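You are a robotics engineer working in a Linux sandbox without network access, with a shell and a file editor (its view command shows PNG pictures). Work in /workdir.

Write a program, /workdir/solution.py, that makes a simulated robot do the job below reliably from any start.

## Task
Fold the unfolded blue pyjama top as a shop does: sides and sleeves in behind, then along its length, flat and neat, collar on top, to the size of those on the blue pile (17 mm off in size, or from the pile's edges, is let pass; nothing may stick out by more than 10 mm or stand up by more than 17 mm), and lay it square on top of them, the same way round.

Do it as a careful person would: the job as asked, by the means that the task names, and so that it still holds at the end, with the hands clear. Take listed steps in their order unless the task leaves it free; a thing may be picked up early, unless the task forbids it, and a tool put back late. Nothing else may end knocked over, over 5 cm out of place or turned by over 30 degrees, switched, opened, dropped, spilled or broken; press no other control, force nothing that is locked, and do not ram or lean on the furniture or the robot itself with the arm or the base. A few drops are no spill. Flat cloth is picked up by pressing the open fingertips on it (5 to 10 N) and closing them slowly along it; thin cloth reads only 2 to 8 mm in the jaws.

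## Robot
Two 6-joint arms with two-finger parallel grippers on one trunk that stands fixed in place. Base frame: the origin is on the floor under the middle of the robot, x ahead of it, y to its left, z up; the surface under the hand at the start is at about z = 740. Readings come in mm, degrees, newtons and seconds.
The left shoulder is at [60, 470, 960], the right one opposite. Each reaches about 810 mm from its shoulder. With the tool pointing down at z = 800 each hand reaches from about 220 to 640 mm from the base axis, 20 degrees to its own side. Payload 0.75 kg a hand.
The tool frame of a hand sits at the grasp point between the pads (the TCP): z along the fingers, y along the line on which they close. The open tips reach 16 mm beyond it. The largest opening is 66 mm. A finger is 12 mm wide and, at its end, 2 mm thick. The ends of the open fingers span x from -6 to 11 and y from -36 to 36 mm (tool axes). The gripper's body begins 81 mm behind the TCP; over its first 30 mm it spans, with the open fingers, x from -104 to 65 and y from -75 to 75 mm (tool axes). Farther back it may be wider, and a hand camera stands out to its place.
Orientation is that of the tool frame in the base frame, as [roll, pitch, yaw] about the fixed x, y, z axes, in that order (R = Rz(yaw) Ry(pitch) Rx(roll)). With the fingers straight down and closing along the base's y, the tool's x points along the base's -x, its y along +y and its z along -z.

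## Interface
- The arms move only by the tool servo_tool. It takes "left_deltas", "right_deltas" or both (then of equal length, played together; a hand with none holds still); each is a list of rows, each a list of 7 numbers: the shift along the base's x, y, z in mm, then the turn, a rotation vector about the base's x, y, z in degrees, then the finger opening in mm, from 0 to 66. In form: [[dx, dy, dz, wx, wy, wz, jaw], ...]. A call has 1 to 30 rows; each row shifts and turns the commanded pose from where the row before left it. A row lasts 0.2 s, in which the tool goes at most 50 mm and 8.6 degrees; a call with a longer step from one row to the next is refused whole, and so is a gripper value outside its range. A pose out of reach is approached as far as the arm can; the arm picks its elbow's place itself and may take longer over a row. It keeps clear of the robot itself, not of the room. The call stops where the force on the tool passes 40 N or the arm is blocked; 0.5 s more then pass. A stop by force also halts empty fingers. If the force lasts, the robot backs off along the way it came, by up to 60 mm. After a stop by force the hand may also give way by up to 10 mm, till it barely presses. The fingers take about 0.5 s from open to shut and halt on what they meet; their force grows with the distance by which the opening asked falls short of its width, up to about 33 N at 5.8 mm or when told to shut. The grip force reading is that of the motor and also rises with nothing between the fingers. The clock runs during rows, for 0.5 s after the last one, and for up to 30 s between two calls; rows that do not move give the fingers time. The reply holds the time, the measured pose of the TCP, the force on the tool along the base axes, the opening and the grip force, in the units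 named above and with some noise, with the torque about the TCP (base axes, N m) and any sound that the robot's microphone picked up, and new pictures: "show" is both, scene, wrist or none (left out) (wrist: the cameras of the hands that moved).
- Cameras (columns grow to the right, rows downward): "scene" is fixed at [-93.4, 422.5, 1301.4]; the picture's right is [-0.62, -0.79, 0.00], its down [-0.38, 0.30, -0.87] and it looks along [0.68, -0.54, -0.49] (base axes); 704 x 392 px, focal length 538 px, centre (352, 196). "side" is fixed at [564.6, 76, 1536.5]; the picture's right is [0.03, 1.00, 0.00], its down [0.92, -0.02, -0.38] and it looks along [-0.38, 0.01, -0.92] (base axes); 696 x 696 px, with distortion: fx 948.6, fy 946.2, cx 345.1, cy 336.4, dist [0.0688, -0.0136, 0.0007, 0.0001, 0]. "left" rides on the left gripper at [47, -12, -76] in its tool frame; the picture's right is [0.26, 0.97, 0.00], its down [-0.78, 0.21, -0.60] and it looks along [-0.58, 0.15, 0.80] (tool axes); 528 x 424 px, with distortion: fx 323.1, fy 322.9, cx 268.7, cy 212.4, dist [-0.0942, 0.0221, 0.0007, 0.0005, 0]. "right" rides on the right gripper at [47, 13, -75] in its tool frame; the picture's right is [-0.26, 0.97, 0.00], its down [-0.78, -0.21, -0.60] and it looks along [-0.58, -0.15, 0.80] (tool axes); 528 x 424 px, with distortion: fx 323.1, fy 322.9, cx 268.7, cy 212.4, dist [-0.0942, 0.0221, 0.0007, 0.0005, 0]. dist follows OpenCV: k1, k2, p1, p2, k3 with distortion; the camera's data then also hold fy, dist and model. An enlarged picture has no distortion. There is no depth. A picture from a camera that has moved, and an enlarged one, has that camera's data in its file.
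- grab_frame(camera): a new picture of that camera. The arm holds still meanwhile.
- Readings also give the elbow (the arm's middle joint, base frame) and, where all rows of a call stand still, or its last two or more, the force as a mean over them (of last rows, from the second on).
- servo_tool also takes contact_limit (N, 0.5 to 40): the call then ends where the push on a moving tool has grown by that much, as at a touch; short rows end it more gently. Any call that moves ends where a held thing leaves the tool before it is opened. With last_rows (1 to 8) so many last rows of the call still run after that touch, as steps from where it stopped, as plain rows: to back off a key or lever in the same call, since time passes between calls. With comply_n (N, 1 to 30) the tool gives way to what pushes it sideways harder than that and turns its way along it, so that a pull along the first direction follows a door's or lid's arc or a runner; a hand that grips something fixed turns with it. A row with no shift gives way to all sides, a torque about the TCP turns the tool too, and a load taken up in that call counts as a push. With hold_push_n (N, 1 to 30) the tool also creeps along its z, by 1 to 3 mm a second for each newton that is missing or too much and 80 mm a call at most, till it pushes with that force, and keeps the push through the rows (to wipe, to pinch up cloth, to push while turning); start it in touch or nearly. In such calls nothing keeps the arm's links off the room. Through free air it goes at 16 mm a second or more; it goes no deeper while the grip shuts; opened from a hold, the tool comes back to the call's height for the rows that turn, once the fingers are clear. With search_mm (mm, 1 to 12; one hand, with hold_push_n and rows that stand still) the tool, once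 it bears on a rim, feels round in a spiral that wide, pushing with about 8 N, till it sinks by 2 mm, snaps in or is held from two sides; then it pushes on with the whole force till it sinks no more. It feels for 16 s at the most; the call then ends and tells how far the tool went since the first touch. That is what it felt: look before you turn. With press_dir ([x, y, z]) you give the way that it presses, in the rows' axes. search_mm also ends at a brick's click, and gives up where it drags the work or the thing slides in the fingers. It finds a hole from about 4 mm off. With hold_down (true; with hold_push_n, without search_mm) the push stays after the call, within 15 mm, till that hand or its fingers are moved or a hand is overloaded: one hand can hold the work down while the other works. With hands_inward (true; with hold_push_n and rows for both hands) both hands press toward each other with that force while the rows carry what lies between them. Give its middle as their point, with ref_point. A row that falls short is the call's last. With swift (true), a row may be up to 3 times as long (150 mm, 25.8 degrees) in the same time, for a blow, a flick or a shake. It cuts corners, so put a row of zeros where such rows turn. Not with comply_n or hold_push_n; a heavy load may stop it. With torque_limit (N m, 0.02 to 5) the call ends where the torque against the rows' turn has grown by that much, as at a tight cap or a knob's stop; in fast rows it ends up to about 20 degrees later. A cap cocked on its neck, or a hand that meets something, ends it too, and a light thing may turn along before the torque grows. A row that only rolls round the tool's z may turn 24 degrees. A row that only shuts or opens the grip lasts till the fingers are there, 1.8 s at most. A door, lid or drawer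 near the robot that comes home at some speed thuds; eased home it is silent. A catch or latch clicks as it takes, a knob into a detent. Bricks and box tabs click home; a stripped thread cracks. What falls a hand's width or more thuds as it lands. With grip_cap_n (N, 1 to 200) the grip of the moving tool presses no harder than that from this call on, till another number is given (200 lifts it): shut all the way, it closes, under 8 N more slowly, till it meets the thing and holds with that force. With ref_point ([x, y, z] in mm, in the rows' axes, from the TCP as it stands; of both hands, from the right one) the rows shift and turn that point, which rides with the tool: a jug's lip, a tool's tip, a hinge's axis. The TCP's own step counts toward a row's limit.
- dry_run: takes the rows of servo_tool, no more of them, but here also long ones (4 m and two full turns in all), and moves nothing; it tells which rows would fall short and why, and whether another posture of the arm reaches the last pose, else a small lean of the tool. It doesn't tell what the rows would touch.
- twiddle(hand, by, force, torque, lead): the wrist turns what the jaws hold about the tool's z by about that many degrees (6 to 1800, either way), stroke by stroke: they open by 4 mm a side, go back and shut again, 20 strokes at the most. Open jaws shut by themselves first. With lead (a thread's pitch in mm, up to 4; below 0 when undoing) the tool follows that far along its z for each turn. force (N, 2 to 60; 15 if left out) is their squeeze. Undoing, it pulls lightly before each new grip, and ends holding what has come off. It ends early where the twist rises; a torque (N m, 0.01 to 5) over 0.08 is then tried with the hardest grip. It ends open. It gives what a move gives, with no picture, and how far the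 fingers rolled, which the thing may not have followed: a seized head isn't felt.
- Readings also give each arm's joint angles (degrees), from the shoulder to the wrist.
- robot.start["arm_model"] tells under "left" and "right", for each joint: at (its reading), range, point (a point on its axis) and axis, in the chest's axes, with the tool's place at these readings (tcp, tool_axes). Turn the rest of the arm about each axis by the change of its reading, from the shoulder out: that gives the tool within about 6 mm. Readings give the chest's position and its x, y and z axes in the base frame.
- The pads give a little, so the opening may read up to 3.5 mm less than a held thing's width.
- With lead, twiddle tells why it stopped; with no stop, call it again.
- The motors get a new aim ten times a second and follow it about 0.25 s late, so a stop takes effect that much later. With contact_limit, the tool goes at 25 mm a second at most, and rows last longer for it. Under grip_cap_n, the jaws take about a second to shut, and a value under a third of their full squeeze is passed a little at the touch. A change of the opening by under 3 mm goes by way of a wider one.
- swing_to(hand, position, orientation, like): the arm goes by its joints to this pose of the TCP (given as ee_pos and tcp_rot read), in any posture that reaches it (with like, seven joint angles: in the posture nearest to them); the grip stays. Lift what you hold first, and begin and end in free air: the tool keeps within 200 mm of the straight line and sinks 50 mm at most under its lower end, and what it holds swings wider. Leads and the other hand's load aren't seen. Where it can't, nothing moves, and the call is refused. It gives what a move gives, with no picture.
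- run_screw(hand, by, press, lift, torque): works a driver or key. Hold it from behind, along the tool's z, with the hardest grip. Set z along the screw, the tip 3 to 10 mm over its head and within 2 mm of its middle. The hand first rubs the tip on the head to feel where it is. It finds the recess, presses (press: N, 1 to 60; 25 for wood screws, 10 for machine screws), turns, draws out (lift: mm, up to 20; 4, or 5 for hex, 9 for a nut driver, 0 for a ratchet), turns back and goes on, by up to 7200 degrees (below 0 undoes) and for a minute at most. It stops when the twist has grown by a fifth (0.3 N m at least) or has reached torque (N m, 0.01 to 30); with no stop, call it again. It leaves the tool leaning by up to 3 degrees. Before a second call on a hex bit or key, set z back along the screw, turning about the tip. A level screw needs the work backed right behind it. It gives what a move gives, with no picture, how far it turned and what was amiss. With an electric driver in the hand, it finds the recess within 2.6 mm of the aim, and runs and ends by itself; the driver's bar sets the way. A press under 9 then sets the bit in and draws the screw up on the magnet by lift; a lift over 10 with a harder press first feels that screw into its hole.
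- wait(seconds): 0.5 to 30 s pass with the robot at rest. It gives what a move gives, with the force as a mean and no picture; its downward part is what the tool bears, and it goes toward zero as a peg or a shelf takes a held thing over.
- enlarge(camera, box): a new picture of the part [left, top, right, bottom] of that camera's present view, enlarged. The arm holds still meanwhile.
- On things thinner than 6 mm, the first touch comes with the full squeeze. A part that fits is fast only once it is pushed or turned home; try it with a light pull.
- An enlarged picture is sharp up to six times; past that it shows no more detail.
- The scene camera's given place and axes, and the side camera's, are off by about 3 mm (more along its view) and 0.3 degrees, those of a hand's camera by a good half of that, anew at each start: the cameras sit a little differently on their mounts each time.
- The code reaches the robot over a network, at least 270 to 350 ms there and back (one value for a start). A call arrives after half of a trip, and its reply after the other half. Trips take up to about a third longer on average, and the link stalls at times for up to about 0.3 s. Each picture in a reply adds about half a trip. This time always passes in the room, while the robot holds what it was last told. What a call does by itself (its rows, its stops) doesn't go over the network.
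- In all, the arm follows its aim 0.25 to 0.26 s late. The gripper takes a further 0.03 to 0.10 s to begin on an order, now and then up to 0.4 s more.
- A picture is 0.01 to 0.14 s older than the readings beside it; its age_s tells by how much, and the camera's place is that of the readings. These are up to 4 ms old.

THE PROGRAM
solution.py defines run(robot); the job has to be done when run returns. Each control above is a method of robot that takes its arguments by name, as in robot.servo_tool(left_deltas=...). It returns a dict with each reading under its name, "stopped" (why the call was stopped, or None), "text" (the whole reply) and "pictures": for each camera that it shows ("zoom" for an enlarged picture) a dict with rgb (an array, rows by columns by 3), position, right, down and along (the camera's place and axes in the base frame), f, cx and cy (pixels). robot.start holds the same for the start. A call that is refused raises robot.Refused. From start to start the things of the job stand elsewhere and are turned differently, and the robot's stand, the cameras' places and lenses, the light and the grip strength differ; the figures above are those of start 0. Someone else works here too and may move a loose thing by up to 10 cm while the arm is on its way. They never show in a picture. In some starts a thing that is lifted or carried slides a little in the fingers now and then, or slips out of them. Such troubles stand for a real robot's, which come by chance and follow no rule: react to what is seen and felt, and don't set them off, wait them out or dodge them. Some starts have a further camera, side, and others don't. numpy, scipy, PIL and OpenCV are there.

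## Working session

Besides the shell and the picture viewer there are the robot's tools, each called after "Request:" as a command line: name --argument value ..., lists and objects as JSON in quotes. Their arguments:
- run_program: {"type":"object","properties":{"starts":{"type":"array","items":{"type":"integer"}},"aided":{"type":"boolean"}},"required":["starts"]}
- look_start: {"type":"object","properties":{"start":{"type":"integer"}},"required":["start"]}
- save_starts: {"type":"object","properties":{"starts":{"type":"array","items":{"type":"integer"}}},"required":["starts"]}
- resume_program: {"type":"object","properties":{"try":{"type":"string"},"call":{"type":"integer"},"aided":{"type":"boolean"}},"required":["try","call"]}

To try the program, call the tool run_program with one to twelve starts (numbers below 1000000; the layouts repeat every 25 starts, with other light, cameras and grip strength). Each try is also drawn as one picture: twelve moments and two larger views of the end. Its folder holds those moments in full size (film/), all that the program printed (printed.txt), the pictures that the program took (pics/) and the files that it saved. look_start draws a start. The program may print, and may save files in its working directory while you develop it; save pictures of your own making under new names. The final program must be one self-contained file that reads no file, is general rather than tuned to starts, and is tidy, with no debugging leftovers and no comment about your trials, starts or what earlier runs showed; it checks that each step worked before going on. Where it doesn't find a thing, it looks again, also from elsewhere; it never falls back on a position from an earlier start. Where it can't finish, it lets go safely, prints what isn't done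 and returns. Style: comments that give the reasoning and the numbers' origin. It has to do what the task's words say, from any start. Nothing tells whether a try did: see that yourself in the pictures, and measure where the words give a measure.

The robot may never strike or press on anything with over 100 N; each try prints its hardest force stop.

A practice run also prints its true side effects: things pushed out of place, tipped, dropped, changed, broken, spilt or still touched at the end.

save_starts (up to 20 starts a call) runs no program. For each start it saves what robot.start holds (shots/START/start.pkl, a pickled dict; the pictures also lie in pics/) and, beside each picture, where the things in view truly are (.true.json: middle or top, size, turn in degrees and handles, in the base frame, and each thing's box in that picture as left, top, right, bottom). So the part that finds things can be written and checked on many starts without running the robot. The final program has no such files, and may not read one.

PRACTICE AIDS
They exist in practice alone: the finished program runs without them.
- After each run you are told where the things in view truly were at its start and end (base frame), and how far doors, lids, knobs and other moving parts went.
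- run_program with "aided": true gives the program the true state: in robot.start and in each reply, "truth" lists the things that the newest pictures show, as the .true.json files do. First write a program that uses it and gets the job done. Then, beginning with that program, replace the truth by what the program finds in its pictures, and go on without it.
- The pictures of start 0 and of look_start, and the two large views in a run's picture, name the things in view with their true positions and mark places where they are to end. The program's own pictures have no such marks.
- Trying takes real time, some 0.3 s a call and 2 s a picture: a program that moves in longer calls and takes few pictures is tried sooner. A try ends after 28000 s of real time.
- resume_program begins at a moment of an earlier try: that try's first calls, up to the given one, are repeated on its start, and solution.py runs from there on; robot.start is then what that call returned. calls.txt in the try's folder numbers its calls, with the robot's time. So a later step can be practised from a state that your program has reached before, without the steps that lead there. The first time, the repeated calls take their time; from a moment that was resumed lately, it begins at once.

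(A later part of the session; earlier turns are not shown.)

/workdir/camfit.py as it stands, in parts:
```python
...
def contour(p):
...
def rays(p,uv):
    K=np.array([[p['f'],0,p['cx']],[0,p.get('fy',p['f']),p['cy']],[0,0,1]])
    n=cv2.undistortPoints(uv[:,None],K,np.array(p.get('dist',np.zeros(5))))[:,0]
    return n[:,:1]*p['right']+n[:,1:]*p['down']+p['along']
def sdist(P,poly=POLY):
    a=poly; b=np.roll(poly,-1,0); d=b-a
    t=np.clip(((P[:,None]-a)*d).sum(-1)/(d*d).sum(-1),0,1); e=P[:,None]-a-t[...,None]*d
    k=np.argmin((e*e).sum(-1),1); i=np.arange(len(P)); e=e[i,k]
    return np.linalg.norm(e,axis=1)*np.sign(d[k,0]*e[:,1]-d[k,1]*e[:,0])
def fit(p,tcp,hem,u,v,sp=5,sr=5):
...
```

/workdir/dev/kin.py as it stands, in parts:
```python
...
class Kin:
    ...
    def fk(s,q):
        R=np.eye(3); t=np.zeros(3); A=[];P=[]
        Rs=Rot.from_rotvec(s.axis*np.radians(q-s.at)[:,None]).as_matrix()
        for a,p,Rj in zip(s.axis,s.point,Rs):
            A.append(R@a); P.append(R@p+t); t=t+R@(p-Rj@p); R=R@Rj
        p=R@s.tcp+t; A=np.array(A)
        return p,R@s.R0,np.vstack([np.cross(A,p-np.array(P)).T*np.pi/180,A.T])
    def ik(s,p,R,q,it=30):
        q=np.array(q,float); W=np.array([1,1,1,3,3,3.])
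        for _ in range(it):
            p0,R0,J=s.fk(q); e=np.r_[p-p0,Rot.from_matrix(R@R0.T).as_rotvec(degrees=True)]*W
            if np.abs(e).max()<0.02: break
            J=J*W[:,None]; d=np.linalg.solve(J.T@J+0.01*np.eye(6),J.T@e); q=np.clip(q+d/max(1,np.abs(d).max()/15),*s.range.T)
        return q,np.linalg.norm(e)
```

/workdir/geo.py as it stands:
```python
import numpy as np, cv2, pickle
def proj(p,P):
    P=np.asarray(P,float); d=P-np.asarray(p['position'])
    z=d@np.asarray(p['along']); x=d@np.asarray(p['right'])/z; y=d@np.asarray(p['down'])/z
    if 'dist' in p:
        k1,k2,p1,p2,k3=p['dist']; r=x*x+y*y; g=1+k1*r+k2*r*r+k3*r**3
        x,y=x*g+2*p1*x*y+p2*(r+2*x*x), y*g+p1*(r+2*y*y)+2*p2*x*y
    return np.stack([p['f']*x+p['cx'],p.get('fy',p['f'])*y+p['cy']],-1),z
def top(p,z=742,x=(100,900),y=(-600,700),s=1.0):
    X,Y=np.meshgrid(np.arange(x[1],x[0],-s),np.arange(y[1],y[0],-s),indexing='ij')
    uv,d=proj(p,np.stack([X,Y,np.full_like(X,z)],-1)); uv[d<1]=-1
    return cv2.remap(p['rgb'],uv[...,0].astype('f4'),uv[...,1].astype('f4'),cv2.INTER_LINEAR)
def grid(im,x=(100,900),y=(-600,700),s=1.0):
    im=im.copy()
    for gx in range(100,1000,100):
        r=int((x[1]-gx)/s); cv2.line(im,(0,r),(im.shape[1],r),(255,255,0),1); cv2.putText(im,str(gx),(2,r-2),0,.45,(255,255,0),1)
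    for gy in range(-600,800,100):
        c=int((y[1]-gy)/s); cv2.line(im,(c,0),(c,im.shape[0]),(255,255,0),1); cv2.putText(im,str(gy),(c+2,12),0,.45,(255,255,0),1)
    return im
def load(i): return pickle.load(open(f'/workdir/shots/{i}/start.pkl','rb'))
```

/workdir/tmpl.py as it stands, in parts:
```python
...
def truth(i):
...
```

Request:
run_program --starts '[7,10,23,4]'

```text
start 7: the program ran to its end; ended at 57 s after 29 calls; force stops 0; side effects: none; picture: runs/005_start7/film.png
truly, at the start (base frame, mm): unfolded blue pyjama top middle [420.0, -24.0, 742.0], its own corners (two of the hem, then the upper outer ends) [[613.0, 186.0, 742.0], [680.0, -141.0, 742.0], [359.0, -295.0, 743.0], [256.0, 199.0, 743.0]], the middle of its top edge [221.0, -65.0, 742.0], 100% lying open; folded blue pyjama top middle [326.0, 400.0, 771.0], turned -75.0 degrees; folded blue pyjama top middle [325.0, 409.0, 750.0], turned -78.0 degrees
truly, at the end (base frame, mm): unfolded blue pyjama top middle [420.0, -24.0, 742.0], its own corners (two of the hem, then the upper outer ends) [[613.0, 186.0, 742.0], [680.0, -141.0, 742.0], [359.0, -295.0, 743.0], [256.0, 199.0, 743.0]], the middle of its top edge [221.0, -65.0, 742.0], 100% lying open; folded blue pyjama top middle [326.0, 400.0, 771.0], turned -75.0 degrees; folded blue pyjama top middle [325.0, 409.0, 750.0], turned -78.0 degrees; small brown box left top flap middle [826.0, -30.0, 751.0], turned to 0.0 degrees (shut 90.0, open 0.0); parcel leaflet middle [591.0, 470.0, 873.0], turned 90.0 degrees; small brown box front top flap middle [822.0, -3.0, 745.0], turned to 0.0 degrees (shut 90.0, open 0.0); label feeder middle [859.0, -205.0, 777.0], turned 90.0 degrees; address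 label middle [885.0, -205.0, 815.0], turned 90.0 degrees; small brown box back top flap middle [822.0, 142.0, 754.0], turned to 0.0 degrees (shut 90.0, open 0.0)
truly, parts that move: small brown box left top flap turns from 90 (shut) to 0 (open) degrees: 0 at the start, 0 to 0 on the way, 0 at the end; small brown box front top flap turns from 90 (shut) to 0 (open) degrees: 0 at the start, 0 to 0 on the way, 0 at the end; small brown box back top flap turns from 90 (shut) to 0 (open) degrees: 0 at the start, 0 to 0 on the way, 0 at the end; small brown box left wall turns from 90 (shut) to 0 (open) degrees: 2 at the start, 2 to 2 on the way, 2 at the end; small brown box right top flap turns from 90 (shut) to 0 (open) degrees: -0 at the start, -0 to -0 on the way, -0 at the end
041.8] e=[-0.8 -1.3  1.4] er=[ 0.3 -0.3  0.3] F=[-4.8 -4.2 -2.9] gap=66.0 gf=0.1 stop=None
small      t=40.3 rt=66 l p=[310.  246.5 913.2] e=[-0.3  2.  -1.9] er=[0.1 1.6 0.1] F=[ 3.7 -1.8 -0.2] gap=66.0 gf=0.0 stop=None
small      t=40.3 rt=66 r p=[ 456.9 -134.3 1066.4] e=[-1.8  0.2  1.3] er=[ 0.2 -0.2 -0. ] F=[-5.5 -5.4 -2.9] gap=66.0 gf=0.1 stop=None
big        t=43.1 rt=71 l p=[ 332.   240.5 1021.4] e=[-1.7 -1.5 -5.8] er=[ 0.9  0.5 -0.5] F=[-0.1 -0.4 -1.5] gap=66.0 gf=0.0 stop=None
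big        t=43.1 rt=71 r p=[ 350.8 -130.2  894.4] e=[-0.9 -3.1 -8.7] er=[-1.7  0.5  0.3] F=[ 2.7  2.7 -0.2] gap=66.0 gf=0.0 stop=None
small      t=44.9 rt=73 l p=[ 344.8  231.7 1038.6] e=[-2.8 -0.   3.2] er=[-0.1 -0.6 -0.1] F=[-3.2  1.7 -2.1] gap=66.0 gf=0.1 stop=None
small      t=44.9 rt=73 r p=[ 328.4 -129.1  871.5] e=[-1.5 -3.6 -8. ] er=[-1.7  0.4  0.1] F=[ 3.6  4.2 -1. ] gap=66.0 gf=0.0 stop=None
big        t=46.5 rt=77 l p=[ 315.5  169.3 1031.1] e=[-1.6  2.7  2.3] er=[ 0.1 -0.5  0.1] F=[-2.   3.2 -0.9] gap=66.0 gf=0.0 stop=None
big        t=46.5 rt=77 r p=[ 398.9 -211.2  967.6] e=[ -2.7   0.2 -12.6] er=[-1.8  0.9 -0.1] F=[-0.4 -0.9 -2.7] gap=66.0 gf=0.1 stop=None
small      t=48.3 rt=80 l p=[ 325.   162.2 1014.2] e=[-1.  -0.8  5.7] er=[-0.5 -1.1  0.1] F=[-0.7  0.2  1. ] gap=66.0 gf=0.0 stop=None
small      t=48.3 rt=80 r p=[ 420.6 -209.5  982.6] e=[-3.2 -1.2  3.8] er=[-0.5 -0.7  0. ] F=[-4.4 -3.7 -1.5] gap=66.0 gf=0.0 stop=None
big        t=51.2 rt=85 l p=[354.6 188.  999.2] e=[-0.  -0.4  5.9] er=[-1.1  0.4  0. ] F=[0.6 0.  2.2] gap=66.0 gf=0.0 stop=None
big        t=51.2 rt=85 r p=[ 511.  -147.6 1005. ] e=[-2.4 -2.5  0.7] er=[ 0.   0.1 -0. ] F=[-2.6 -2.5 -0.2] gap=66.0 gf=0.1 stop=None
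small      t=53.0 rt=87 l p=[351.  194.7 981.5] e=[-0.9 -1.2 -1.1] er=[-0.3  1.1  0.1] F=[ 1.8 -1.6  1. ] gap=66.0 gf=0.0 stop=None
small      t=53.0 rt=87 r p=[ 511.4 -147.6 1000.6] e=[ 0.4 -2.  -1.6] er=[ 0.1 -0.1  0.1] F=[2.4 1.1 0.7] gap=66.0 gf=0.1 stop=None
big        t=54.7 rt=91 l p=[385.3 144.9 910.8] e=[-2.   5.7  3.6] er=[-0.5  0.4  0.1] F=[-3.5  1.1 -0.1] gap=66.0 gf=0.1 stop=None
big        t=54.7 rt=91 r p=[ 468.9 -145.6  877.6] e=[-0.5 -3.5 -9.8] er=[-0.8  0.8 -0.2] F=[ 3.2  3.1 -1.8] gap=66.0 gf=0.1 stop=None
small      t=56.4 rt=93 l p=[406.1 139.4 914.4] e=[-3.2  0.8  2.6] er=[-0.7 -0.   0.2] F=[-4.4  3.5 -0.8] gap=66.0 gf=0.0 stop=None
small      t=56.4 rt=93 r p=[ 467.  -147.1  870.9] e=[-1.2 -3.6 -3.2] er=[-0.2 -0.1 -0. ] F=[ 2.2  2.3 -0.3] gap=66.0 gf=0.0 stop=None

start 10: the program ran to its end; ended at 58 s after 29 calls; force stops 0; side effects: none; picture: runs/005_start10/film.png
truly, at the start (base frame, mm): unfolded blue pyjama top middle [407.0, -57.0, 742.0], its own corners (two of the hem, then the upper outer ends) [[639.0, 109.0, 742.0], [638.0, -224.0, 742.0], [292.0, -309.0, 743.0], [292.0, 196.0, 743.0]], the middle of its top edge [204.0, -57.0, 742.0], 100% lying open; folded blue pyjama top middle [343.0, 382.0, 771.0], turned -89.0 degrees; folded blue pyjama top middle [341.0, 385.0, 750.0], turned -92.0 degrees
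truly, at the end (base frame, mm): unfolded blue pyjama top middle [407.0, -57.0, 742.0], its own corners (two of the hem, then the upper outer ends) [[639.0, 109.0, 742.0], [638.0, -224.0, 742.0], [292.0, -309.0, 743.0], [292.0, 196.0, 743.0]], the middle of its top edge [204.0, -57.0, 742.0], 100% lying open; folded blue pyjama top middle [343.0, 382.0, 771.0], turned -89.0 degrees; folded blue pyjama top middle [341.0, 385.0, 750.0], turned -92.0 degrees; small brown box left top flap middle [826.0, -30.0, 751.0], turned to 0.0 degrees (shut 90.0, open 0.0); small brown box front top flap middle [822.0, -2.0, 745.0], turned to 0.0 degrees (shut 90.0, open 0.0)
truly, parts that move: small brown box left top flap turns from 90 (shut) to 0 (open) degrees: 0 at the start, 0 to 0 on the way, 0 at the end; small brown box front top flap turns from 90 (shut) to 0 (open) degrees: 0 at the start, 0 to 0 on the way, 0 at the end; small brown box back top flap turns from 90 (shut) to 0 (open) degrees: 0 at the start, 0 to 0 on the way, 0 at the end; small brown box right top flap turns from 90 (shut) to 0 (open) degrees: -0 at the start, -0 to -0 on the way, -0 at the end
9  956.4] e=[-7.6 -3.4  1.8] er=[ 0.3  1.  -0.3] F=[-3.7 -2.9 -0.3] gap=66.0 gf=0.1 stop=None
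small      t=43.2 rt=69 l p=[ 373.   253.5 1001.8] e=[ 0.1 -0.8 -0.6] er=[-0.3  1.2 -0. ] F=[ 3.4 -2.1  0.8] gap=66.0 gf=0.2 stop=None
small      t=43.2 rt=69 r p=[ 476.3 -211.3  936.6] e=[-5.  -4.5  2.9] er=[ 0.3  1.1 -0.1] F=[-4.2 -2.9 -0.5] gap=66.0 gf=0.0 stop=None
big        t=45.3 rt=74 l p=[349.3 170.5 896.4] e=[-3.4  3.3  7.8] er=[-0.8  0.2 -0.3] F=[-0.2  0.2  1.6] gap=66.0 gf=0.1 stop=None
big        t=45.3 rt=74 r p=[ 389.9 -159.7  861.5] e=[-3.2 -4.8 -3.4] er=[-0.5  0.6  0. ] F=[3.5 3.4 0.8] gap=66.0 gf=0.1 stop=None
small      t=47.1 rt=76 l p=[339.5 175.8 893.2] e=[-0.1  1.3 -6.9] er=[ 0.2  1.1 -0.3] F=[ 2.4 -2.9 -1.3] gap=66.0 gf=0.1 stop=None
small      t=47.1 rt=76 r p=[ 367.5 -158.5  868.3] e=[-2.4 -5.3 -7.6] er=[-0.8  0.9 -0.1] F=[ 3.8  3.4 -1.4] gap=66.0 gf=0.0 stop=None
big        t=49.1 rt=80 l p=[493.8 113.9 951.9] e=[-5.1  0.4 -0.3] er=[-0.2  0.1 -0.8] F=[-4.3  3.9 -1.3] gap=66.0 gf=0.1 stop=None
big        t=49.1 rt=80 r p=[ 380.7 -118.5  904.3] e=[ -4.6  -6.2 -14.6] er=[-1.6  1.7 -0.2] F=[ 1.3  0.2 -1.1] gap=66.0 gf=0.1 stop=None
small      t=50.9 rt=82 l p=[479.4 116.7 914.6] e=[ -0.5   2.7 -19.5] er=[ 1.3  1.4 -0.2] F=[ 5.7 -5.8  0.7] gap=66.0 gf=0.1 stop=None
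small      t=50.9 rt=82 r p=[ 401.9 -119.9  923.2] e=[-4.4 -2.3 -0.5] er=[0.2 0.2 0. ] F=[-3.5 -3.5 -1.1] gap=66.0 gf=0.1 stop=None
big        t=52.8 rt=85 l p=[308.1 116.4 872. ] e=[ 0.8  3.4 -9.3] er=[1.1 0.6 0.3] F=[ 3.1 -4.1 -1.2] gap=66.0 gf=0.1 stop=None
big        t=52.8 rt=85 r p=[ 441.2 -136.5  956.3] e=[ -2.6   0.9 -11.9] er=[-1.1  1.3  0.4] F=[3.7 3.5 0.2] gap=66.0 gf=0.0 stop=None
small      t=54.6 rt=86 l p=[295.8 108.  876.8] e=[ -2.9   6.6 -13.1] er=[ 1.6  0.9 -0.1] F=[-0.4 -0.3 -3.1] gap=66.0 gf=0.1 stop=None
small      t=54.6 rt=86 r p=[ 461.8 -134.4  983.4] e=[-2.6 -2.4  2.2] er=[-0.1  0.   0.1] F=[-3.5 -2.6 -1.5] gap=66.0 gf=0.0 stop=None
big        t=56.3 rt=91 l p=[ 310.   125.1 1012.2] e=[ -2.5   1.2 -14.6] er=[1.1 1.7 0.3] F=[ 0.3 -0.2 -2.3] gap=66.0 gf=0.1 stop=None
big        t=56.3 rt=91 r p=[ 438.1 -124.8  947.8] e=[ 1.2 -3.5 -8. ] er=[-0.4  1.1 -0.4] F=[3.1 2.3 0.2] gap=66.0 gf=0.0 stop=None
small      t=58.1 rt=93 l p=[ 299.2  132.9 1010. ] e=[ 0.1 -0.4 -6.7] er=[0.7 1.4 0.1] F=[ 3.7 -4.   1.2] gap=66.0 gf=0.1 stop=None
small      t=58.1 rt=93 r p=[ 429.6 -130.6  923.9] e=[ 0.1 -3.1 -7.9] er=[-0.5  1.3 -0.1] F=[ 3.5  2.1 -0.6] gap=66.0 gf=0.0 stop=None

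start 23: the program ran to its end; ended at 57 s after 29 calls; force stops 0; side effects: none; picture: runs/005_start23/film.png
truly, at the start (base frame, mm): unfolded blue pyjama top middle [445.0, -57.0, 742.0], its own corners (two of the hem, then the upper outer ends) [[656.0, 135.0, 742.0], [694.0, -196.0, 742.0], [359.0, -321.0, 743.0], [302.0, 181.0, 743.0]], the middle of its top edge [243.0, -80.0, 742.0], 100% lying open; folded blue pyjama top middle [355.0, 349.0, 771.0], turned -87.0 degrees; folded blue pyjama top middle [354.0, 354.0, 750.0], turned -90.0 degrees
truly, at the end (base frame, mm): unfolded blue pyjama top middle [445.0, -57.0, 742.0], its own corners (two of the hem, then the upper outer ends) [[656.0, 135.0, 742.0], [694.0, -196.0, 742.0], [359.0, -321.0, 743.0], [302.0, 181.0, 743.0]], the middle of its top edge [243.0, -80.0, 742.0], 100% lying open; folded blue pyjama top middle [355.0, 349.0, 771.0], turned -87.0 degrees; folded blue pyjama top middle [354.0, 354.0, 750.0], turned -90.0 degrees; parcel leaflet middle [641.0, 420.0, 873.0], turned 90.0 degrees
truly, parts that move: small brown box left top flap turns from 90 (shut) to 0 (open) degrees: 0 at the start, 0 to 0 on the way, 0 at the end; small brown box front top flap turns from 90 (shut) to 0 (open) degrees: 0 at the start, 0 to 0 on the way, 0 at the end
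[-1.7 -1.  -3.7] er=[-1.1  0.5  0.5] F=[2.9 2.7 0.6] gap=66.1 gf=0.0 stop=None
small      t=40.5 rt=68 l p=[ 306.   180.3 1037.9] e=[ 0.4 -0.3 -7.1] er=[ 1.3  0.5 -0. ] F=[-0.4  0.4 -2.1] gap=66.1 gf=0.0 stop=None
small      t=40.5 rt=68 r p=[ 349.9 -219.6  932.4] e=[-1.4 -2.7 -3.9] er=[-0.7  0.3 -0. ] F=[-1.  -1.4 -2.1] gap=66.1 gf=0.1 stop=None
big        t=42.7 rt=71 l p=[320.4 132.5 909.7] e=[-0.4  2.6  8.1] er=[-0.3 -0.3  0.5] F=[-0.4  0.2 -0.3] gap=66.1 gf=0.0 stop=None
big        t=42.7 rt=71 r p=[ 297.4 -136.   860. ] e=[-2.2 -2.8  3.4] er=[-0.   0.4 -0.8] F=[-1.3 -2.4  0.5] gap=66.1 gf=0.1 stop=None
small      t=44.5 rt=73 l p=[316.4 137.7 912.3] e=[-1.7  1.6 -7.8] er=[ 0.9  0.6 -0. ] F=[ 1.9 -1.2 -1.5] gap=66.1 gf=0.1 stop=None
small      t=44.5 rt=73 r p=[ 310.3 -126.1  872.3] e=[-3.6 -0.3  1.8] er=[ 0.3  0.1 -0.2] F=[-2.9 -2.1  0. ] gap=66.1 gf=0.1 stop=None
big        t=46.5 rt=78 l p=[ 499.9  137.6 1011.8] e=[-6.1 -0.2  1.6] er=[-0.5  0.6 -0.2] F=[-3.6  3.9 -2.8] gap=66.1 gf=0.1 stop=None
big        t=46.5 rt=78 r p=[ 373.3 -196.2  981.7] e=[ -1.    0.3 -12.5] er=[-0.6  1.8 -0.4] F=[ 0.8 -0.2 -1.8] gap=66.1 gf=0.1 stop=None
small      t=48.2 rt=79 l p=[ 519.2  129.1 1034.1] e=[-2.5 -0.8  0.4] er=[-0.4  0.4 -0.2] F=[-7.   4.4 -3.4] gap=66.1 gf=0.0 stop=None
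small      t=48.2 rt=79 r p=[ 379.9 -191.4 1011.7] e=[-0.8 -2.1 -1.5] er=[ 0.2  0.8 -0.1] F=[-1.7 -2.2 -1.2] gap=66.1 gf=0.1 stop=None
big        t=50.9 rt=84 l p=[368.1 228.2 934.5] e=[-0.5  0.6 -4.1] er=[ 0.8  0.5 -0.3] F=[ 3.7 -2.7  0.1] gap=66.1 gf=0.0 stop=None
big        t=50.9 rt=84 r p=[ 452.3 -124.6  823.9] e=[-3.1 -3.1  1.3] er=[-0.4 -0.  -0. ] F=[-2.8 -1.6  0. ] gap=66.1 gf=0.1 stop=None
small      t=52.6 rt=85 l p=[356.7 217.6 920.8] e=[0.7 1.8 5.7] er=[-0.1 -0.7  0. ] F=[ 1.1 -1.5  2.2] gap=66.1 gf=0.0 stop=None
small      t=52.6 rt=85 r p=[ 438.6 -124.2  810.6] e=[-2.8 -3.2 -9.7] er=[-0.9  0.6 -0.1] F=[ 2.7  2.2 -0.6] gap=66.1 gf=0.2 stop=None
big        t=55.0 rt=89 l p=[ 373.   238.8 1022.4] e=[-2.5  0.1 -6.6] er=[0.7 1.3 0.1] F=[ 0.9 -1.3 -1.8] gap=66.1 gf=0.0 stop=None
big        t=55.0 rt=89 r p=[ 508.  -239.9 1002.8] e=[  0.2   2.5 -17.8] er=[-0.3  2.2 -0.1] F=[-0.5  0.4 -1.4] gap=66.1 gf=0.0 stop=None
small      t=56.7 rt=91 l p=[ 357.5  227.3 1039.2] e=[ 0.6  0.2 -8.7] er=[ 0.8  1.2 -0.1] F=[-1.   0.7 -1.8] gap=66.1 gf=0.1 stop=None
small      t=56.7 rt=91 r p=[ 507.2 -237.5 1008. ] e=[  0.9  -0.1 -17.2] er=[-0.3  2.1  0.2] F=[-0.7 -0.7 -0.5] gap=66.1 gf=0.2 stop=None

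start 4: the program ran to its end; ended at 56 s after 29 calls; force stops 0; side effects: none; picture: runs/005_start4/film.png
truly, at the start (base frame, mm): unfolded blue pyjama top middle [414.0, -56.0, 742.0], its own corners (two of the hem, then the upper outer ends) [[601.0, 160.0, 742.0], [678.0, -164.0, 742.0], [362.0, -327.0, 743.0], [244.0, 163.0, 742.0]], the middle of its top edge [217.0, -103.0, 742.0], 100% lying open; folded blue pyjama top middle [335.0, 398.0, 771.0], turned -77.0 degrees; folded blue pyjama top middle [334.0, 407.0, 750.0], turned -80.0 degrees
truly, at the end (base frame, mm): unfolded blue pyjama top middle [414.0, -56.0, 742.0], its own corners (two of the hem, then the upper outer ends) [[601.0, 160.0, 742.0], [678.0, -164.0, 742.0], [362.0, -327.0, 743.0], [244.0, 163.0, 742.0]], the middle of its top edge [217.0, -103.0, 742.0], 100% lying open; folded blue pyjama top middle [335.0, 398.0, 771.0], turned -77.0 degrees; folded blue pyjama top middle [334.0, 407.0, 750.0], turned -80.0 degrees
truly, parts that move: small brown box left top flap turns from 90 (shut) to 0 (open) degrees: 0 at the start, 0 to 0 on the way, 0 at the end; small brown box front top flap turns from 90 (shut) to 0 (open) degrees: 0 at the start, 0 to 0 on the way, 0 at the end
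 -137.   973.9] e=[ -0.9  -4.  -19. ] er=[-2.1  1.4 -0.2] F=[-0.1 -0.7 -1.4] gap=66.0 gf=0.1 stop=None
small      t=39.2 rt=66 l p=[375.2 118.1 985. ] e=[-2.2 -0.2  0.4] er=[ 0.5 -0.9 -0.3] F=[-4.   4.1 -2.3] gap=66.0 gf=0.0 stop=None
small      t=39.2 rt=66 r p=[ 460.2 -136.9  977.6] e=[ -3.2  -2.2 -14.3] er=[-1.5  1.1 -0.1] F=[-0.8 -0.5 -1.1] gap=66.0 gf=0.1 stop=None
big        t=41.9 rt=71 l p=[332.4 246.6 998.5] e=[ 0.5 -2.7 -4.3] er=[0.1 1.3 0.1] F=[ 3.7 -2.8  1. ] gap=66.0 gf=0.1 stop=None
big        t=41.9 rt=71 r p=[ 504.4 -162.4  934.5] e=[-1.4 -3.1  1.2] er=[ 0.8  0.4 -0.4] F=[-6.3 -3.2 -1.6] gap=66.0 gf=0.0 stop=None
small      t=43.7 rt=73 l p=[ 325.7  249.6 1013.5] e=[ 0.4  0.2 -9.9] er=[0.3 1.7 0. ] F=[ 0.8 -0.1 -2.4] gap=66.0 gf=0.0 stop=None
small      t=43.7 rt=73 r p=[ 488.  -153.9  915.7] e=[  0.4  -3.3 -17.7] er=[-0.5  2.3  0.1] F=[5.5 5.  0.8] gap=66.0 gf=0.1 stop=None
big        t=46.3 rt=78 l p=[354.8 190.7 911.6] e=[-4.2  4.8  2.1] er=[-0.3  1.   0.3] F=[-3.3  2.7 -1. ] gap=66.0 gf=0.1 stop=None
big        t=46.3 rt=78 r p=[ 353.1 -190.2  819. ] e=[-1.9 -5.8 -7.6] er=[-1.3  0.6  0.3] F=[ 2.9  2.7 -1.9] gap=66.0 gf=0.0 stop=None
small      t=48.0 rt=81 l p=[344.5 187.6 892.6] e=[1.1 2.1 7.4] er=[-0.9  0.2 -0.1] F=[ 1.1 -0.9  2.4] gap=66.0 gf=0.1 stop=None
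small      t=48.0 rt=81 r p=[ 366.4 -199.4  825.2] e=[-6.5 -5.6 -8.5] er=[-1.3  0.6  0.3] F=[-1.9 -1.4 -2.4] gap=66.0 gf=0.1 stop=None
big        t=50.6 rt=86 l p=[327.1 153.  860.3] e=[-2.9  5.4  2.6] er=[-0.4  0.4  0.1] F=[-2.8  3.2  0. ] gap=66.0 gf=0.0 stop=None
big        t=50.6 rt=86 r p=[ 439.4 -148.7  930.2] e=[-2.4 -2.6  2.3] er=[0.7 0.1 0.2] F=[-4.1 -2.7 -1.5] gap=66.0 gf=0.2 stop=None
small      t=52.3 rt=88 l p=[317.4 151.5 853. ] e=[-0.8  2.5 -1.4] er=[-0.2  0.5  0.1] F=[ 1.9 -2.9  0.4] gap=66.0 gf=0.0 stop=None
small      t=52.3 rt=88 r p=[ 442.5 -147.2  926.5] e=[ 0.3 -0.7  7.6] er=[ 1.  -0.2  0.3] F=[0.4 0.  1.3] gap=66.0 gf=0.1 stop=None
big        t=53.9 rt=91 l p=[ 348.4  112.9 1004.5] e=[-1.6  1.6 -1.6] er=[-0.7  0.2  0.1] F=[-3.3  4.1 -1.5] gap=66.0 gf=0.0 stop=None
big        t=53.9 rt=91 r p=[ 316.1 -192.8  837. ] e=[-0.3 -4.9 -4.5] er=[-0.2  1.8 -0.3] F=[ 1.9  2.8 -1.5] gap=66.0 gf=0.1 stop=None
small      t=55.6 rt=94 l p=[ 363.8  115.5 1006.4] e=[-2.8  0.7  0.7] er=[-0.6  0.3 -0.1] F=[-4.3  3.8 -2.3] gap=66.0 gf=0.1 stop=None
small      t=55.6 rt=94 r p=[ 307.  -195.4  828.9] e=[-0.9 -5.3 -4.3] er=[-0.3  1.6  0. ] F=[2.2 2.7 0.4] gap=66.0 gf=0.1 stop=None
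```

```bash
cd /workdir; for d in runs/00[5-8]*; do echo $d; tail -1 $d/printed.txt | cut -c1-60; stat -c '%y' $d/solution.py $d/log.pkl; done
```

```text
runs/005_start10
small      t=58.1 rt=93 r p=[ 429.6 -130.6  923.9] e=[ 0.1 -
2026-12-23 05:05:05.431445412 +0000
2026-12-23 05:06:39.347305883 +0000
runs/005_start23
small      t=56.7 rt=91 r p=[ 507.2 -237.5 1008. ] e=[  0.9 
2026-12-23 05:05:07.962159431 +0000
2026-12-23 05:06:39.635305893 +0000
runs/005_start4
small      t=55.6 rt=94 r p=[ 307.  -195.4  828.9] e=[-0.9 -
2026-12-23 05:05:07.763528603 +0000
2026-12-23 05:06:42.259305989 +0000
runs/005_start7
small      t=56.4 rt=93 r p=[ 467.  -147.1  870.9] e=[-1.2 -
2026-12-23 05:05:07.385047855 +0000
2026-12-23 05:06:41.707305969 +0000
```

```bash
cd /workdir; cat > jfit.py <<'E'
import sys,pickle,glob; sys.path.insert(0,'dev')
from kin import *
import camfit
from tmpl import truth
from scipy.optimize import least_squares
np.set_printoptions(precision=2,suppress=True,linewidth=200)
OUT={}
for d in sorted(glob.glob('runs/005*')):
  st=int(d.split('start')[1])%25
  s=pickle.load(open(f'shots/{st}/start.pkl','rb')); sh,pl,hem,u,v=truth(st)
  for h in ('left','right'):
    K=Kin(s['arm_model'][h],np.array([0,0,960.])); q0=K.at; D=[];E=[];C=[]
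    for tag,r,c in pickle.load(open(d+'/log.pkl','rb')):
        q=np.array(r[h+'_joint angles'])[Kin.USED]; tcp=np.array(r[h+'_ee_pos'])
        qm,_=K.ik(tcp,Rot.from_euler('xyz',r[h+'_tcp_rot'],degrees=True).as_matrix(),q)
        qc,_=K.ik(c[h][0],c[h][1],q); D.append(q-q0); E.append(qm-qc); q0=q
        if h in r['pictures']:
            try:
                x,rms,n=camfit.fit(r['pictures'][h],tcp,hem,u,v,8,6)
                if rms<1.3 and n>90: C.append((q,x,np.sign(D[-1])))
            except Exception as e: pass
    D=np.array(D);E=np.array(E); o=[]
    for j in range(6):
        p=E[D[:,j]>.5,j]; m=E[D[:,j]<-.5,j]; o.append(((m.mean()-p.mean())/2,(m.mean()+p.mean())/2,(p.std()+m.std())/2))
    o=np.array(o); print(st,h,'dead',o[:,0],'off',o[:,1],'sd',o[:,2]); OUT[st,h]=(K,C)
pickle.dump(OUT,open('dev/cal.pkl','wb'))
for k,(K,C) in OUT.items():
    X=np.array([c[1] for c in C]); print(k,len(C),'mean',X.mean(0),'sd',X.std(0))
E
python3 jfit.py
```

```text
10 left dead [ 0.07  1.08  0.44 -0.2   0.28  0.  ] off [-0.11 -0.17  0.72  0.23 -0.06 -0.26] sd [0.27 0.61 0.51 0.5  0.49 0.39]
10 right dead [0.15 1.07 0.41 0.04 0.12 0.01] off [-0.13  0.02  0.67  0.46  0.09 -0.22] sd [0.2  0.36 0.62 0.49 0.36 0.35]
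23 left dead [0.13 1.03 0.46 0.33 0.08 0.03] off [-0.02 -0.09  0.16  0.27  0.17 -0.04] sd [0.28 0.29 0.62 0.52 0.3  0.34]
23 right dead [ 0.06  0.98  0.41 -0.05  0.34 -0.02] off [ 0.01  0.17  0.55  0.17 -0.12  0.09] sd [0.21 0.49 0.56 0.56 0.4  0.34]
4 left dead [ 0.17  0.81  0.6  -0.43  0.31  0.18] off [-0.22  0.11  0.32 -0.06  0.02 -0.39] sd [0.29 0.51 0.41 0.43 0.38 0.44]
4 right dead [ 0.23  1.13  0.65 -0.03  0.38  0.09] off [-0.28 -0.    0.66  0.25 -0.16 -0.39] sd [0.31 0.34 0.53 0.74 0.35 0.62]
7 left dead [ 0.26  0.9   0.45 -0.83  0.19  0.17] off [-0.09 -0.18  0.42  0.08  0.1  -0.08] sd [0.34 0.38 0.34 0.3  0.31 0.7 ]
7 right dead [ 0.12  1.06  0.42 -0.37  0.17  0.06] off [ 0.02 -0.08  0.8   0.48 -0.28 -0.1 ] sd [0.23 0.36 0.46 0.44 0.39 0.43]
(10, 'left') 12 mean [  2.27  -6.82 -18.54   0.65 -10.03   1.65] sd [ 7.18 23.7  48.73 21.63 22.74  1.59]
(10, 'right') 13 mean [-1.4  -2.49  1.54  0.6   0.3  -0.91] sd [4.17 3.64 3.93 0.82 0.97 0.57]
(23, 'left') 12 mean [  8.9   -4.56 -51.09   9.12 -22.26  -5.82] sd [10.73  8.34 96.71  7.56 32.03  4.11]
(23, 'right') 12 mean [-0.59 -3.07  4.2   2.71  1.77 -2.14] sd [3.55 4.81 3.63 1.14 0.64 1.04]
(4, 'left') 11 mean [  4.25  -5.   -36.01   2.35   9.02  -1.12] sd [ 9.9  29.61 88.5   5.04 44.51 12.09]
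(4, 'right') 13 mean [ 0.41 -5.29  4.32  0.31  3.04  3.17] sd [3.34 2.79 4.54 0.96 1.35 0.72]
(7, 'left') 12 mean [  6.1  -17.26 -46.38  -8.78 -20.36  -2.72] sd [12.05 27.29 80.84 37.43 26.19  8.52]
(7, 'right') 11 mean [ 4.61  1.77 -2.69 -1.32 -2.93  0.72] sd [5.21 4.72 6.74 1.62 1.36 0.82]
```

```bash
cd /workdir; cat > jfit2.py <<'E'
import sys,pickle,glob; sys.path.insert(0,'dev')
from kin import *
import camfit
from tmpl import truth
from scipy.optimize import least_squares
np.set_printoptions(precision=1,suppress=True,linewidth=200)
for d in sorted(glob.glob('runs/005*')):
  st=int(d.split('start')[1])%25
  s=pickle.load(open(f'shots/{st}/start.pkl','rb')); sh,pl,hem,u,v=truth(st)
  for h in ('left','right'):
    K=Kin(s['arm_model'][h],np.array([0,0,960.])); q0=K.at; H=[];b=[]
    for tag,r,c in pickle.load(open(d+'/log.pkl','rb')):
        q=np.array(r[h+'_joint angles'])[Kin.USED]; tcp=np.array(r[h+'_ee_pos']); sg=np.clip(q-q0,-1,1); q0=q
        if h in r['pictures']:
            p=r['pictures'][h]
            try: x,rms,n=camfit.fit(p,tcp,hem,u,v,8,6)
            except: continue
            if rms<1.3 and n>90 and np.abs(x).max()<16:
                ry=camfit.rays(p,camfit.contour(p))
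                def res(x):
                    R=Rot.from_rotvec(x[3:],degrees=True); o=R.apply(p['position']-tcp)+tcp+x[:3]; dd=R.apply(ry)
                    P=(o+dd*((745-o[2])/dd[:,2])[:,None])[:,:2]-hem
                    return np.clip(camfit.sdist(np.stack([P@u,P@v],1)),-3,3)
                Jr=np.array([(res(x+e*.05)-res(x-e*.05))/.1 for e in np.eye(6)]).T/np.sqrt(n)
                _,R,J=K.fk(q); T=np.zeros((6,6)); T[:3,:3]=R; T[3:,3:]=R
                tau=-J[2]/10   # lever of the tool's weight on each joint
                H.append((Jr,Jr@x,dict(tool=T,joint=J,back=J*sg,flex=(J*tau)[:,1:3],base=np.eye(6)[:,:3])))
    print(st,h,len(H))
    for names in (['tool'],['joint'],['tool','joint'],['tool','joint','back'],['tool','joint','back','flex']):
        A=np.vstack([a@np.hstack([m[k] for k in names]) for a,y,m in H]); y=np.concatenate([y for a,y,m in H])
        x=np.linalg.solve(A.T@A+0.05*np.eye(A.shape[1]),A.T@y)
        print('   ',names,'rms %.1f'%np.sqrt(((A@x-y)**2).sum()/len(H)),x)
E
python3 jfit2.py
```

```text
10 left 10
    ['tool'] rms 2.1 [-2.7  0.7 -7.1 -1.5  1.3 -1.4]
    ['joint'] rms 1.1 [ 0.4  0.1 -0.5 -1.4  1.2  1.6]
    ['tool', 'joint'] rms 0.7 [ 1.2  0.2 -3.4 -0.1 -0.  -0.7  0.2  0.6 -1.  -1.1  1.4  0.7]
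    ['tool', 'joint', 'back'] rms 0.6 [ 0.5  0.3 -2.2 -0.1  0.  -0.8  0.2  0.5 -1.  -1.1  1.6  0.8 -0.   0.  -0.  -0.  -0.1  0. ]
    ['tool', 'joint', 'back', 'flex'] rms 0.6 [ 0.4  0.3 -1.8 -0.2  0.1 -0.8  0.2  0.4 -1.1 -1.1  1.6  0.8 -0.   0.  -0.  -0.  -0.1  0.  -0.   0.2]
10 right 13
    ['tool'] rms 1.5 [-0.  -2.8 -2.2 -0.7  0.5  0.8]
    ['joint'] rms 1.1 [-0.1 -0.9  1.1  0.4 -0.6  0.4]
    ['tool', 'joint'] rms 0.9 [-0.4 -0.4 -2.3 -0.3 -0.1  0.2 -0.1 -0.3  0.7  0.5 -0.3  0.2]
    ['tool', 'joint', 'back'] rms 0.9 [-0.2  0.2 -1.7 -0.3 -0.1  0.2 -0.2 -0.3  0.5  0.5 -0.   0.2 -0.  -0.  -0.  -0.  -0.1 -0. ]
    ['tool', 'joint', 'back', 'flex'] rms 0.8 [ 0.3 -0.2 -2.9 -0.4 -0.2  0.3 -0.2  0.7  0.2  0.5  0.2  0.3 -0.  -0.  -0.  -0.  -0.1 -0.  -0.8 -0.2]
23 left 9
    ['tool'] rms 12.6 [-11.6  -1.3  -6.4  -4.   -0.6   5. ]
    ['joint'] rms 1.7 [ 1.8  0.5 -1.6 -5.9  1.8 -4.2]
    ['tool', 'joint'] rms 1.5 [-1.7  0.6 -3.4 -0.1  0.3  2.   2.   0.5 -1.2 -6.   1.3 -1.9]
    ['tool', 'joint', 'back'] rms 1.1 [ 0.1  1.6 -6.4  0.1 -0.3  2.1  1.8  1.5 -1.9 -5.8  1.4 -2.1  0.  -0.1  0.   0.1  0.1 -0.2]
    ['tool', 'joint', 'back', 'flex'] rms 1.0 [-0.2  1.3 -5.9  0.3 -0.1  2.1  1.9  1.5 -2.4 -6.   1.1 -2.1 -0.  -0.   0.   0.   0.  -0.2 -0.2  1.7]
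23 right 12
    ['tool'] rms 6.4 [ 5.6 -6.9 -5.2 -3.4  0.2  1.4]
    ['joint'] rms 2.0 [-1.5 -0.2 -0.9  3.4  1.4 -0.3]
    ['tool', 'joint'] rms 1.3 [ 0.4  1.5 -9.1 -0.  -0.6 -0.1 -1.5  1.  -1.   3.5  0.9 -0.1]
    ['tool', 'joint', 'back'] rms 1.2 [ 0.3  1.3 -7.1 -0.1 -0.8 -0.2 -1.6  1.  -1.   3.6  1.1 -0.2 -0.  -0.  -0.  -0.2  0.  -0. ]
    ['tool', 'joint', 'back', 'flex'] rms 1.2 [-0.3  1.5 -5.3 -0.1 -0.6 -0.2 -1.6  0.6 -1.3  3.5  1.  -0.2 -0.   0.  -0.  -0.2 -0.  -0.  -0.   0.9]
4 left 9
    ['tool'] rms 4.8 [ 0.7 18.5 -1.5  2.7  2.5 -0.8]
    ['joint'] rms 1.4 [-1.4 -0.1 -0.5  2.   2.8  0.4]
    ['tool', 'joint'] rms 1.1 [ 2.5  2.3  1.5  0.3 -0.6 -0.2 -1.3  0.8 -1.8  1.9  3.7  0.2]
    ['tool', 'joint', 'back'] rms 1.0 [ 0.7  1.8  0.5  0.6 -0.7 -0.2 -1.4  0.6 -1.3  2.   3.5  0.2 -0.1  0.   0.  -0.4  0.  -0.2]
    ['tool', 'joint', 'back', 'flex'] rms 0.8 [ 1.1  1.8  0.2  0.8 -0.5 -0.2 -1.4 -0.3  0.1  1.8  3.9  0.2 -0.1  0.1  0.1 -0.3  0.2 -0.1  1.3 -3.8]
4 right 13
    ['tool'] rms 4.4 [ -0.5 -10.5  -5.5  -1.8   3.1  -4.1]
    ['joint'] rms 1.6 [-0.8 -0.2 -0.5  1.7  2.6 -4.5]
    ['tool', 'joint'] rms 1.2 [-0.3  0.1 -7.6 -0.1  0.8 -2.3 -0.9  0.3  0.   1.6  1.3 -2.3]
    ['tool', 'joint', 'back'] rms 1.1 [-0.1 -0.7 -5.5 -0.   0.9 -2.4 -1.   0.   0.   1.8  1.4 -2.4 -0.1 -0.  -0.  -0.   0.  -0.1]
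    ['tool', 'joint', 'back', 'flex'] rms 1.0 [-0.5 -0.9 -5.4 -0.1  1.2 -2.4 -1.1 -0.4  0.1  1.7  0.8 -2.4 -0.1 -0.  -0.  -0.1  0.  -0.1  0.1  0.9]
7 left 8
    ['tool'] rms 2.8 [ 2.5 -8.1 -4.8 -1.4 -2.3  0.9]
    ['joint'] rms 1.6 [ 0.8 -1.2  0.8 -1.2 -1.6 -0.2]
    ['tool', 'joint'] rms 1.2 [ 3.6 -0.2  0.8  0.2 -1.3  0.2  0.6  0.1 -0.7 -1.1 -0.3 -0.2]
    ['tool', 'joint', 'back'] rms 1.1 [ 3.2 -0.3  0.5  0.4 -1.5  0.3  0.5  0.3 -1.  -0.9  0.1 -0.3  0.  -0.  -0.  -0.3 -0.1  0.1]
    ['tool', 'joint', 'back', 'flex'] rms 1.1 [ 3.1 -0.1  1.   0.4 -1.4  0.2  0.5 -0.2 -0.6 -1.   0.2 -0.2  0.  -0.  -0.  -0.3 -0.1  0.1  0.5 -0.8]
7 right 11
    ['tool'] rms 5.0 [-1.5  3.8  9.1  1.9 -3.8 -0.7]
    ['joint'] rms 1.6 [ 1.3  0.7 -1.  -3.6 -0.3  1.5]
    ['tool', 'joint'] rms 1.3 [ 0.3  1.   3.5  0.5 -0.7  0.6  1.1  0.4 -0.7 -3.2 -0.4  0.6]
    ['tool', 'joint', 'back'] rms 1.1 [-0.2  0.3  5.1  0.4 -0.4  0.6  1.2  0.2 -0.6 -3.4 -0.5  0.6 -0.1 -0.  -0.1 -0.1 -0.1 -0.2]
    ['tool', 'joint', 'back', 'flex'] rms 1.1 [ 0.5 -0.5  2.9  0.2 -0.7  0.6  1.2  1.4 -0.9 -3.3 -0.4  0.6 -0.1 -0.  -0.1 -0.1 -0.1 -0.2 -0.8 -0. ]
```

```bash
cd /workdir; cat > jfit3.py <<'E'
import sys,pickle,glob; sys.path.insert(0,'dev')
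from kin import *
np.set_printoptions(precision=2,suppress=True,linewidth=200)
AE=[];AD=[]
for d in sorted(glob.glob('runs/005*')):
  st=int(d.split('start')[1])%25
  s=pickle.load(open(f'shots/{st}/start.pkl','rb'))
  for h in ('left','right'):
    K=Kin(s['arm_model'][h],np.array([0,0,960.])); E=[];T=[];q0=K.at;D=[]
    for tag,r,c in pickle.load(open(d+'/log.pkl','rb')):
        q=np.array(r[h+'_joint angles'])[Kin.USED]; tcp=np.array(r[h+'_ee_pos'])
        qm,_=K.ik(tcp,Rot.from_euler('xyz',r[h+'_tcp_rot'],degrees=True).as_matrix(),q)
        qc,_=K.ik(c[h][0],c[h][1],q); J=K.fk(q)[2]
        T.append(J[:3].T@np.array(r[h+'_force'])*180/np.pi/1000+J[3:].T@np.array(r[h+'_wrist_torque'])); E.append(qm-qc); D.append(q-q0); q0=q
    E=np.array(E);T=np.array(T); AE.append(E);AD.append(np.array(D))
    print(st,h,'Nm/deg',np.array([np.polyfit(E[:,j],T[:,j],1)[0] for j in range(6)]),'corr',np.array([np.corrcoef(E[:,j],T[:,j])[0,1] for j in range(6)]),'zero',np.array([np.polyfit(T[:,j],E[:,j],1)[1] for j in range(6)]))
    if st==7 and h=='right': print(np.hstack([np.array(D)[:,:3],E[:,:3],T[:,:3]]))
E
python3 jfit3.py
```

```text
10 left Nm/deg [-0.13  0.09  1.02  0.03 -0.11  0.  ] corr [-0.16  0.2   0.64  0.17 -0.08  0.04] zero [-0.1  -0.09  0.6   0.26 -0.03 -0.23]
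10 right Nm/deg [ 0.38  0.13  0.82 -0.03 -0.15  0.  ] corr [ 0.45  0.25  0.53 -0.19 -0.09  0.01] zero [-0.15 -0.13  0.6   0.27  0.02 -0.26]
23 left Nm/deg [-0.17  0.02  1.15  0.04 -0.67 -0.  ] corr [-0.25  0.03  0.64  0.21 -0.3  -0.11] zero [-0.04  0.13  0.16  0.18  0.18 -0.07]
23 right Nm/deg [ 0.23 -0.11  1.12  0.02 -0.63  0.  ] corr [ 0.26 -0.27  0.74  0.13 -0.5   0.07] zero [ 0.01  0.26  0.46  0.13 -0.08  0.05]
4 left Nm/deg [ 0.11 -0.11  1.59  0.   -0.89  0.01] corr [ 0.17 -0.23  0.84  0.   -0.51  0.24] zero [-0.21  0.1   0.25  0.36 -0.   -0.32]
4 right Nm/deg [-0.18  0.02  1.18  0.07 -0.83  0.  ] corr [-0.29  0.04  0.76  0.4  -0.54  0.13] zero [-0.26 -0.13  0.56  0.23 -0.02 -0.41]
7 left Nm/deg [ 0.1   0.1   1.3  -0.01 -0.94  0.01] corr [ 0.17  0.22  0.81 -0.06 -0.64  0.28] zero [-0.08 -0.28  0.41  0.05  0.09 -0.  ]
7 right Nm/deg [-0.3   0.1   1.2   0.07 -0.87  0.01] corr [-0.3   0.23  0.67  0.45 -0.46  0.18] zero [-0.01 -0.06  0.74  0.13 -0.28 -0.13]
[[ -0.01  -0.02  -0.04   0.02   0.03  -0.07  -0.3   -0.08   0.3 ]
 [-18.9   13.    15.9    0.33  -1.52   0.97  -0.37  -0.86  -0.86]
 [ -1.2    0.1   -0.2    0.1   -0.17   1.85  -0.15   0.42   0.81]
 [  2.4   -4.5  -27.5    0.12   0.79   1.07  -0.31   0.44   0.72]
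 [  0.7   -1.    -0.3    0.19   1.57   0.28   0.13   0.19  -0.52]
 [ 14.8    2.    36.6   -0.24  -2.03   1.33  -0.34  -0.84  -0.65]
 [ -0.6    2.7   -5.4    0.13  -1.57   1.95   0.38   0.12   1.36]
 [ -5.4  -22.     5.2    0.18   0.95  -0.24   0.18  -0.01  -1.23]
 [ -0.3    1.9    0.2   -0.14  -1.05   0.43   0.34   0.01   0.87]
 [  1.1   -8.7    8.5   -0.06   0.73  -0.3   -0.02   0.19  -1.12]
 [  3.3   -2.3    0.9   -0.04   0.55  -0.41  -0.14   0.08  -1.07]
 [-15.4   34.7  -19.1   -0.15  -0.64   0.73   0.13  -0.02   0.64]
 [ -0.7    0.5   -3.5   -0.28  -1.05   1.4    0.19   0.22   1.21]
 [  7.7  -19.8    9.4   -0.15   0.91   0.4    0.41  -0.21  -1.5 ]
 [  2.3   -1.6    6.    -0.27   0.83   0.45  -0.11   0.46  -0.6 ]
 [ -3.4   37.4  -41.6    0.03  -0.99   1.73   0.39   0.74   1.73]
 [  0.7   -3.     6.    -0.3    1.64   0.64  -0.13   0.17  -1.34]
 [ -7.2  -23.6   36.2   -0.04   0.75   0.31   0.18  -0.33  -1.79]
 [  2.1   -3.1    0.6   -0.49   0.79   0.32   0.28   0.16  -1.31]
 [  7.3   13.9  -56.1   -0.07  -0.89   1.28   0.02   0.91   1.72]
 [ -0.9    5.9  -15.5    0.13  -0.98   1.54  -0.32   0.62   1.48]
 [  9.6  -14.2   58.     0.15   1.13  -0.02  -0.12  -0.09  -1.08]
 [  2.4   -0.5    5.6    0.21   0.99   0.11  -0.11   0.01  -1.56]
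 [-14.3   -7.5   -7.9    0.64   1.28   0.61  -0.19   1.08   0.94]
 [ -1.6    1.6   -5.3    0.5   -0.96   0.73  -0.21   0.4    1.72]
 [  0.7    9.4  -16.8   -0.1   -0.78   1.14  -0.3    0.02   0.84]
 [  0.     0.     0.9   -0.22  -0.32   0.87  -0.3   -0.15  -0.64]
 [  5.5   -2.8   31.8   -0.24   0.91   0.26   0.17   0.66  -0.77]
 [  0.    -0.1    1.9   -0.15  -0.16   1.02   0.19  -0.05  -0.89]]
```

```bash
cd /workdir; cat > colors.py <<'E'
from geo import *
from tmpl import truth
import camfit
np.set_printoptions(precision=2,suppress=True,linewidth=200)
R={}
for i in range(25):
    sh,pl,hem,u,v=truth(i); s=load(i)
    U,V=np.meshgrid(np.arange(-420,60,4.),np.arange(-330,300,4.)); uvp=np.stack([U.ravel(),V.ravel()],1); d=camfit.sdist(uvp)
    P=np.c_[hem+uvp[:,:1]*u+uvp[:,1:]*v,np.full(len(uvp),743)]
    for c,p in s['pictures'].items():
        uv,z=proj(p,P); h,w=p['rgb'].shape[:2]; ok=(uv[:,0]>0)&(uv[:,0]<w-1)&(uv[:,1]>0)&(uv[:,1]<h-1)
        im=cv2.GaussianBlur(p['rgb'].astype('f4'),(0,0),1)[uv[ok,1].astype(int),uv[ok,0].astype(int)]; dd=d[ok]; br=im.max(1)
        sg=np.sign(np.median(d[np.abs(uvp+[200,0]).max(1)<30]))
        a=im[(dd*sg>30)&(br>75)]; b=im[(dd*sg<-30)&(br>75)]; k=im[br<60]
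        f=lambda a:np.median(np.log(a[:,2]/a[:,0])) if len(a)>20 else np.nan
        R.setdefault(c,[]).append([f(a),f(b),f(a)-f(b),np.median(a[:,2]),np.median(b[:,1]),np.median(k[:,1]) if len(k) else np.nan])
for c,r in R.items(): print(c,'\n',np.nanmin(r,0),'\n',np.nanmedian(r,0),'\n',np.nanmax(r,0))
E
python3 colors.py 2>/dev/null
```

```text
scene 
 [  0.47  -0.06   0.5  138.92 134.58  22.34] 
 [  0.61   0.07   0.55 147.55 142.13  45.53] 
 [  0.71   0.16   0.56 181.21 181.77  52.59]
right 
 [  0.4   -0.14   0.52 120.56 128.2   16.4 ] 
 [  0.62   0.07   0.55 145.84 152.06  21.69] 
 [  0.78   0.21   0.57 185.69 192.85  27.94]
left 
 [  0.48  -0.08   0.54 118.52 109.79  13.33] 
 [  0.61   0.05   0.55 154.35 146.9   18.45] 
 [  0.76   0.19   0.57 179.13 164.13  23.45]
side 
 [  0.52  -0.03   0.53 125.63 116.7   19.24] 
 [  0.6    0.05   0.56 148.97 144.79  30.72] 
 [  0.79   0.21   0.57 186.56 174.23  43.1 ]
```

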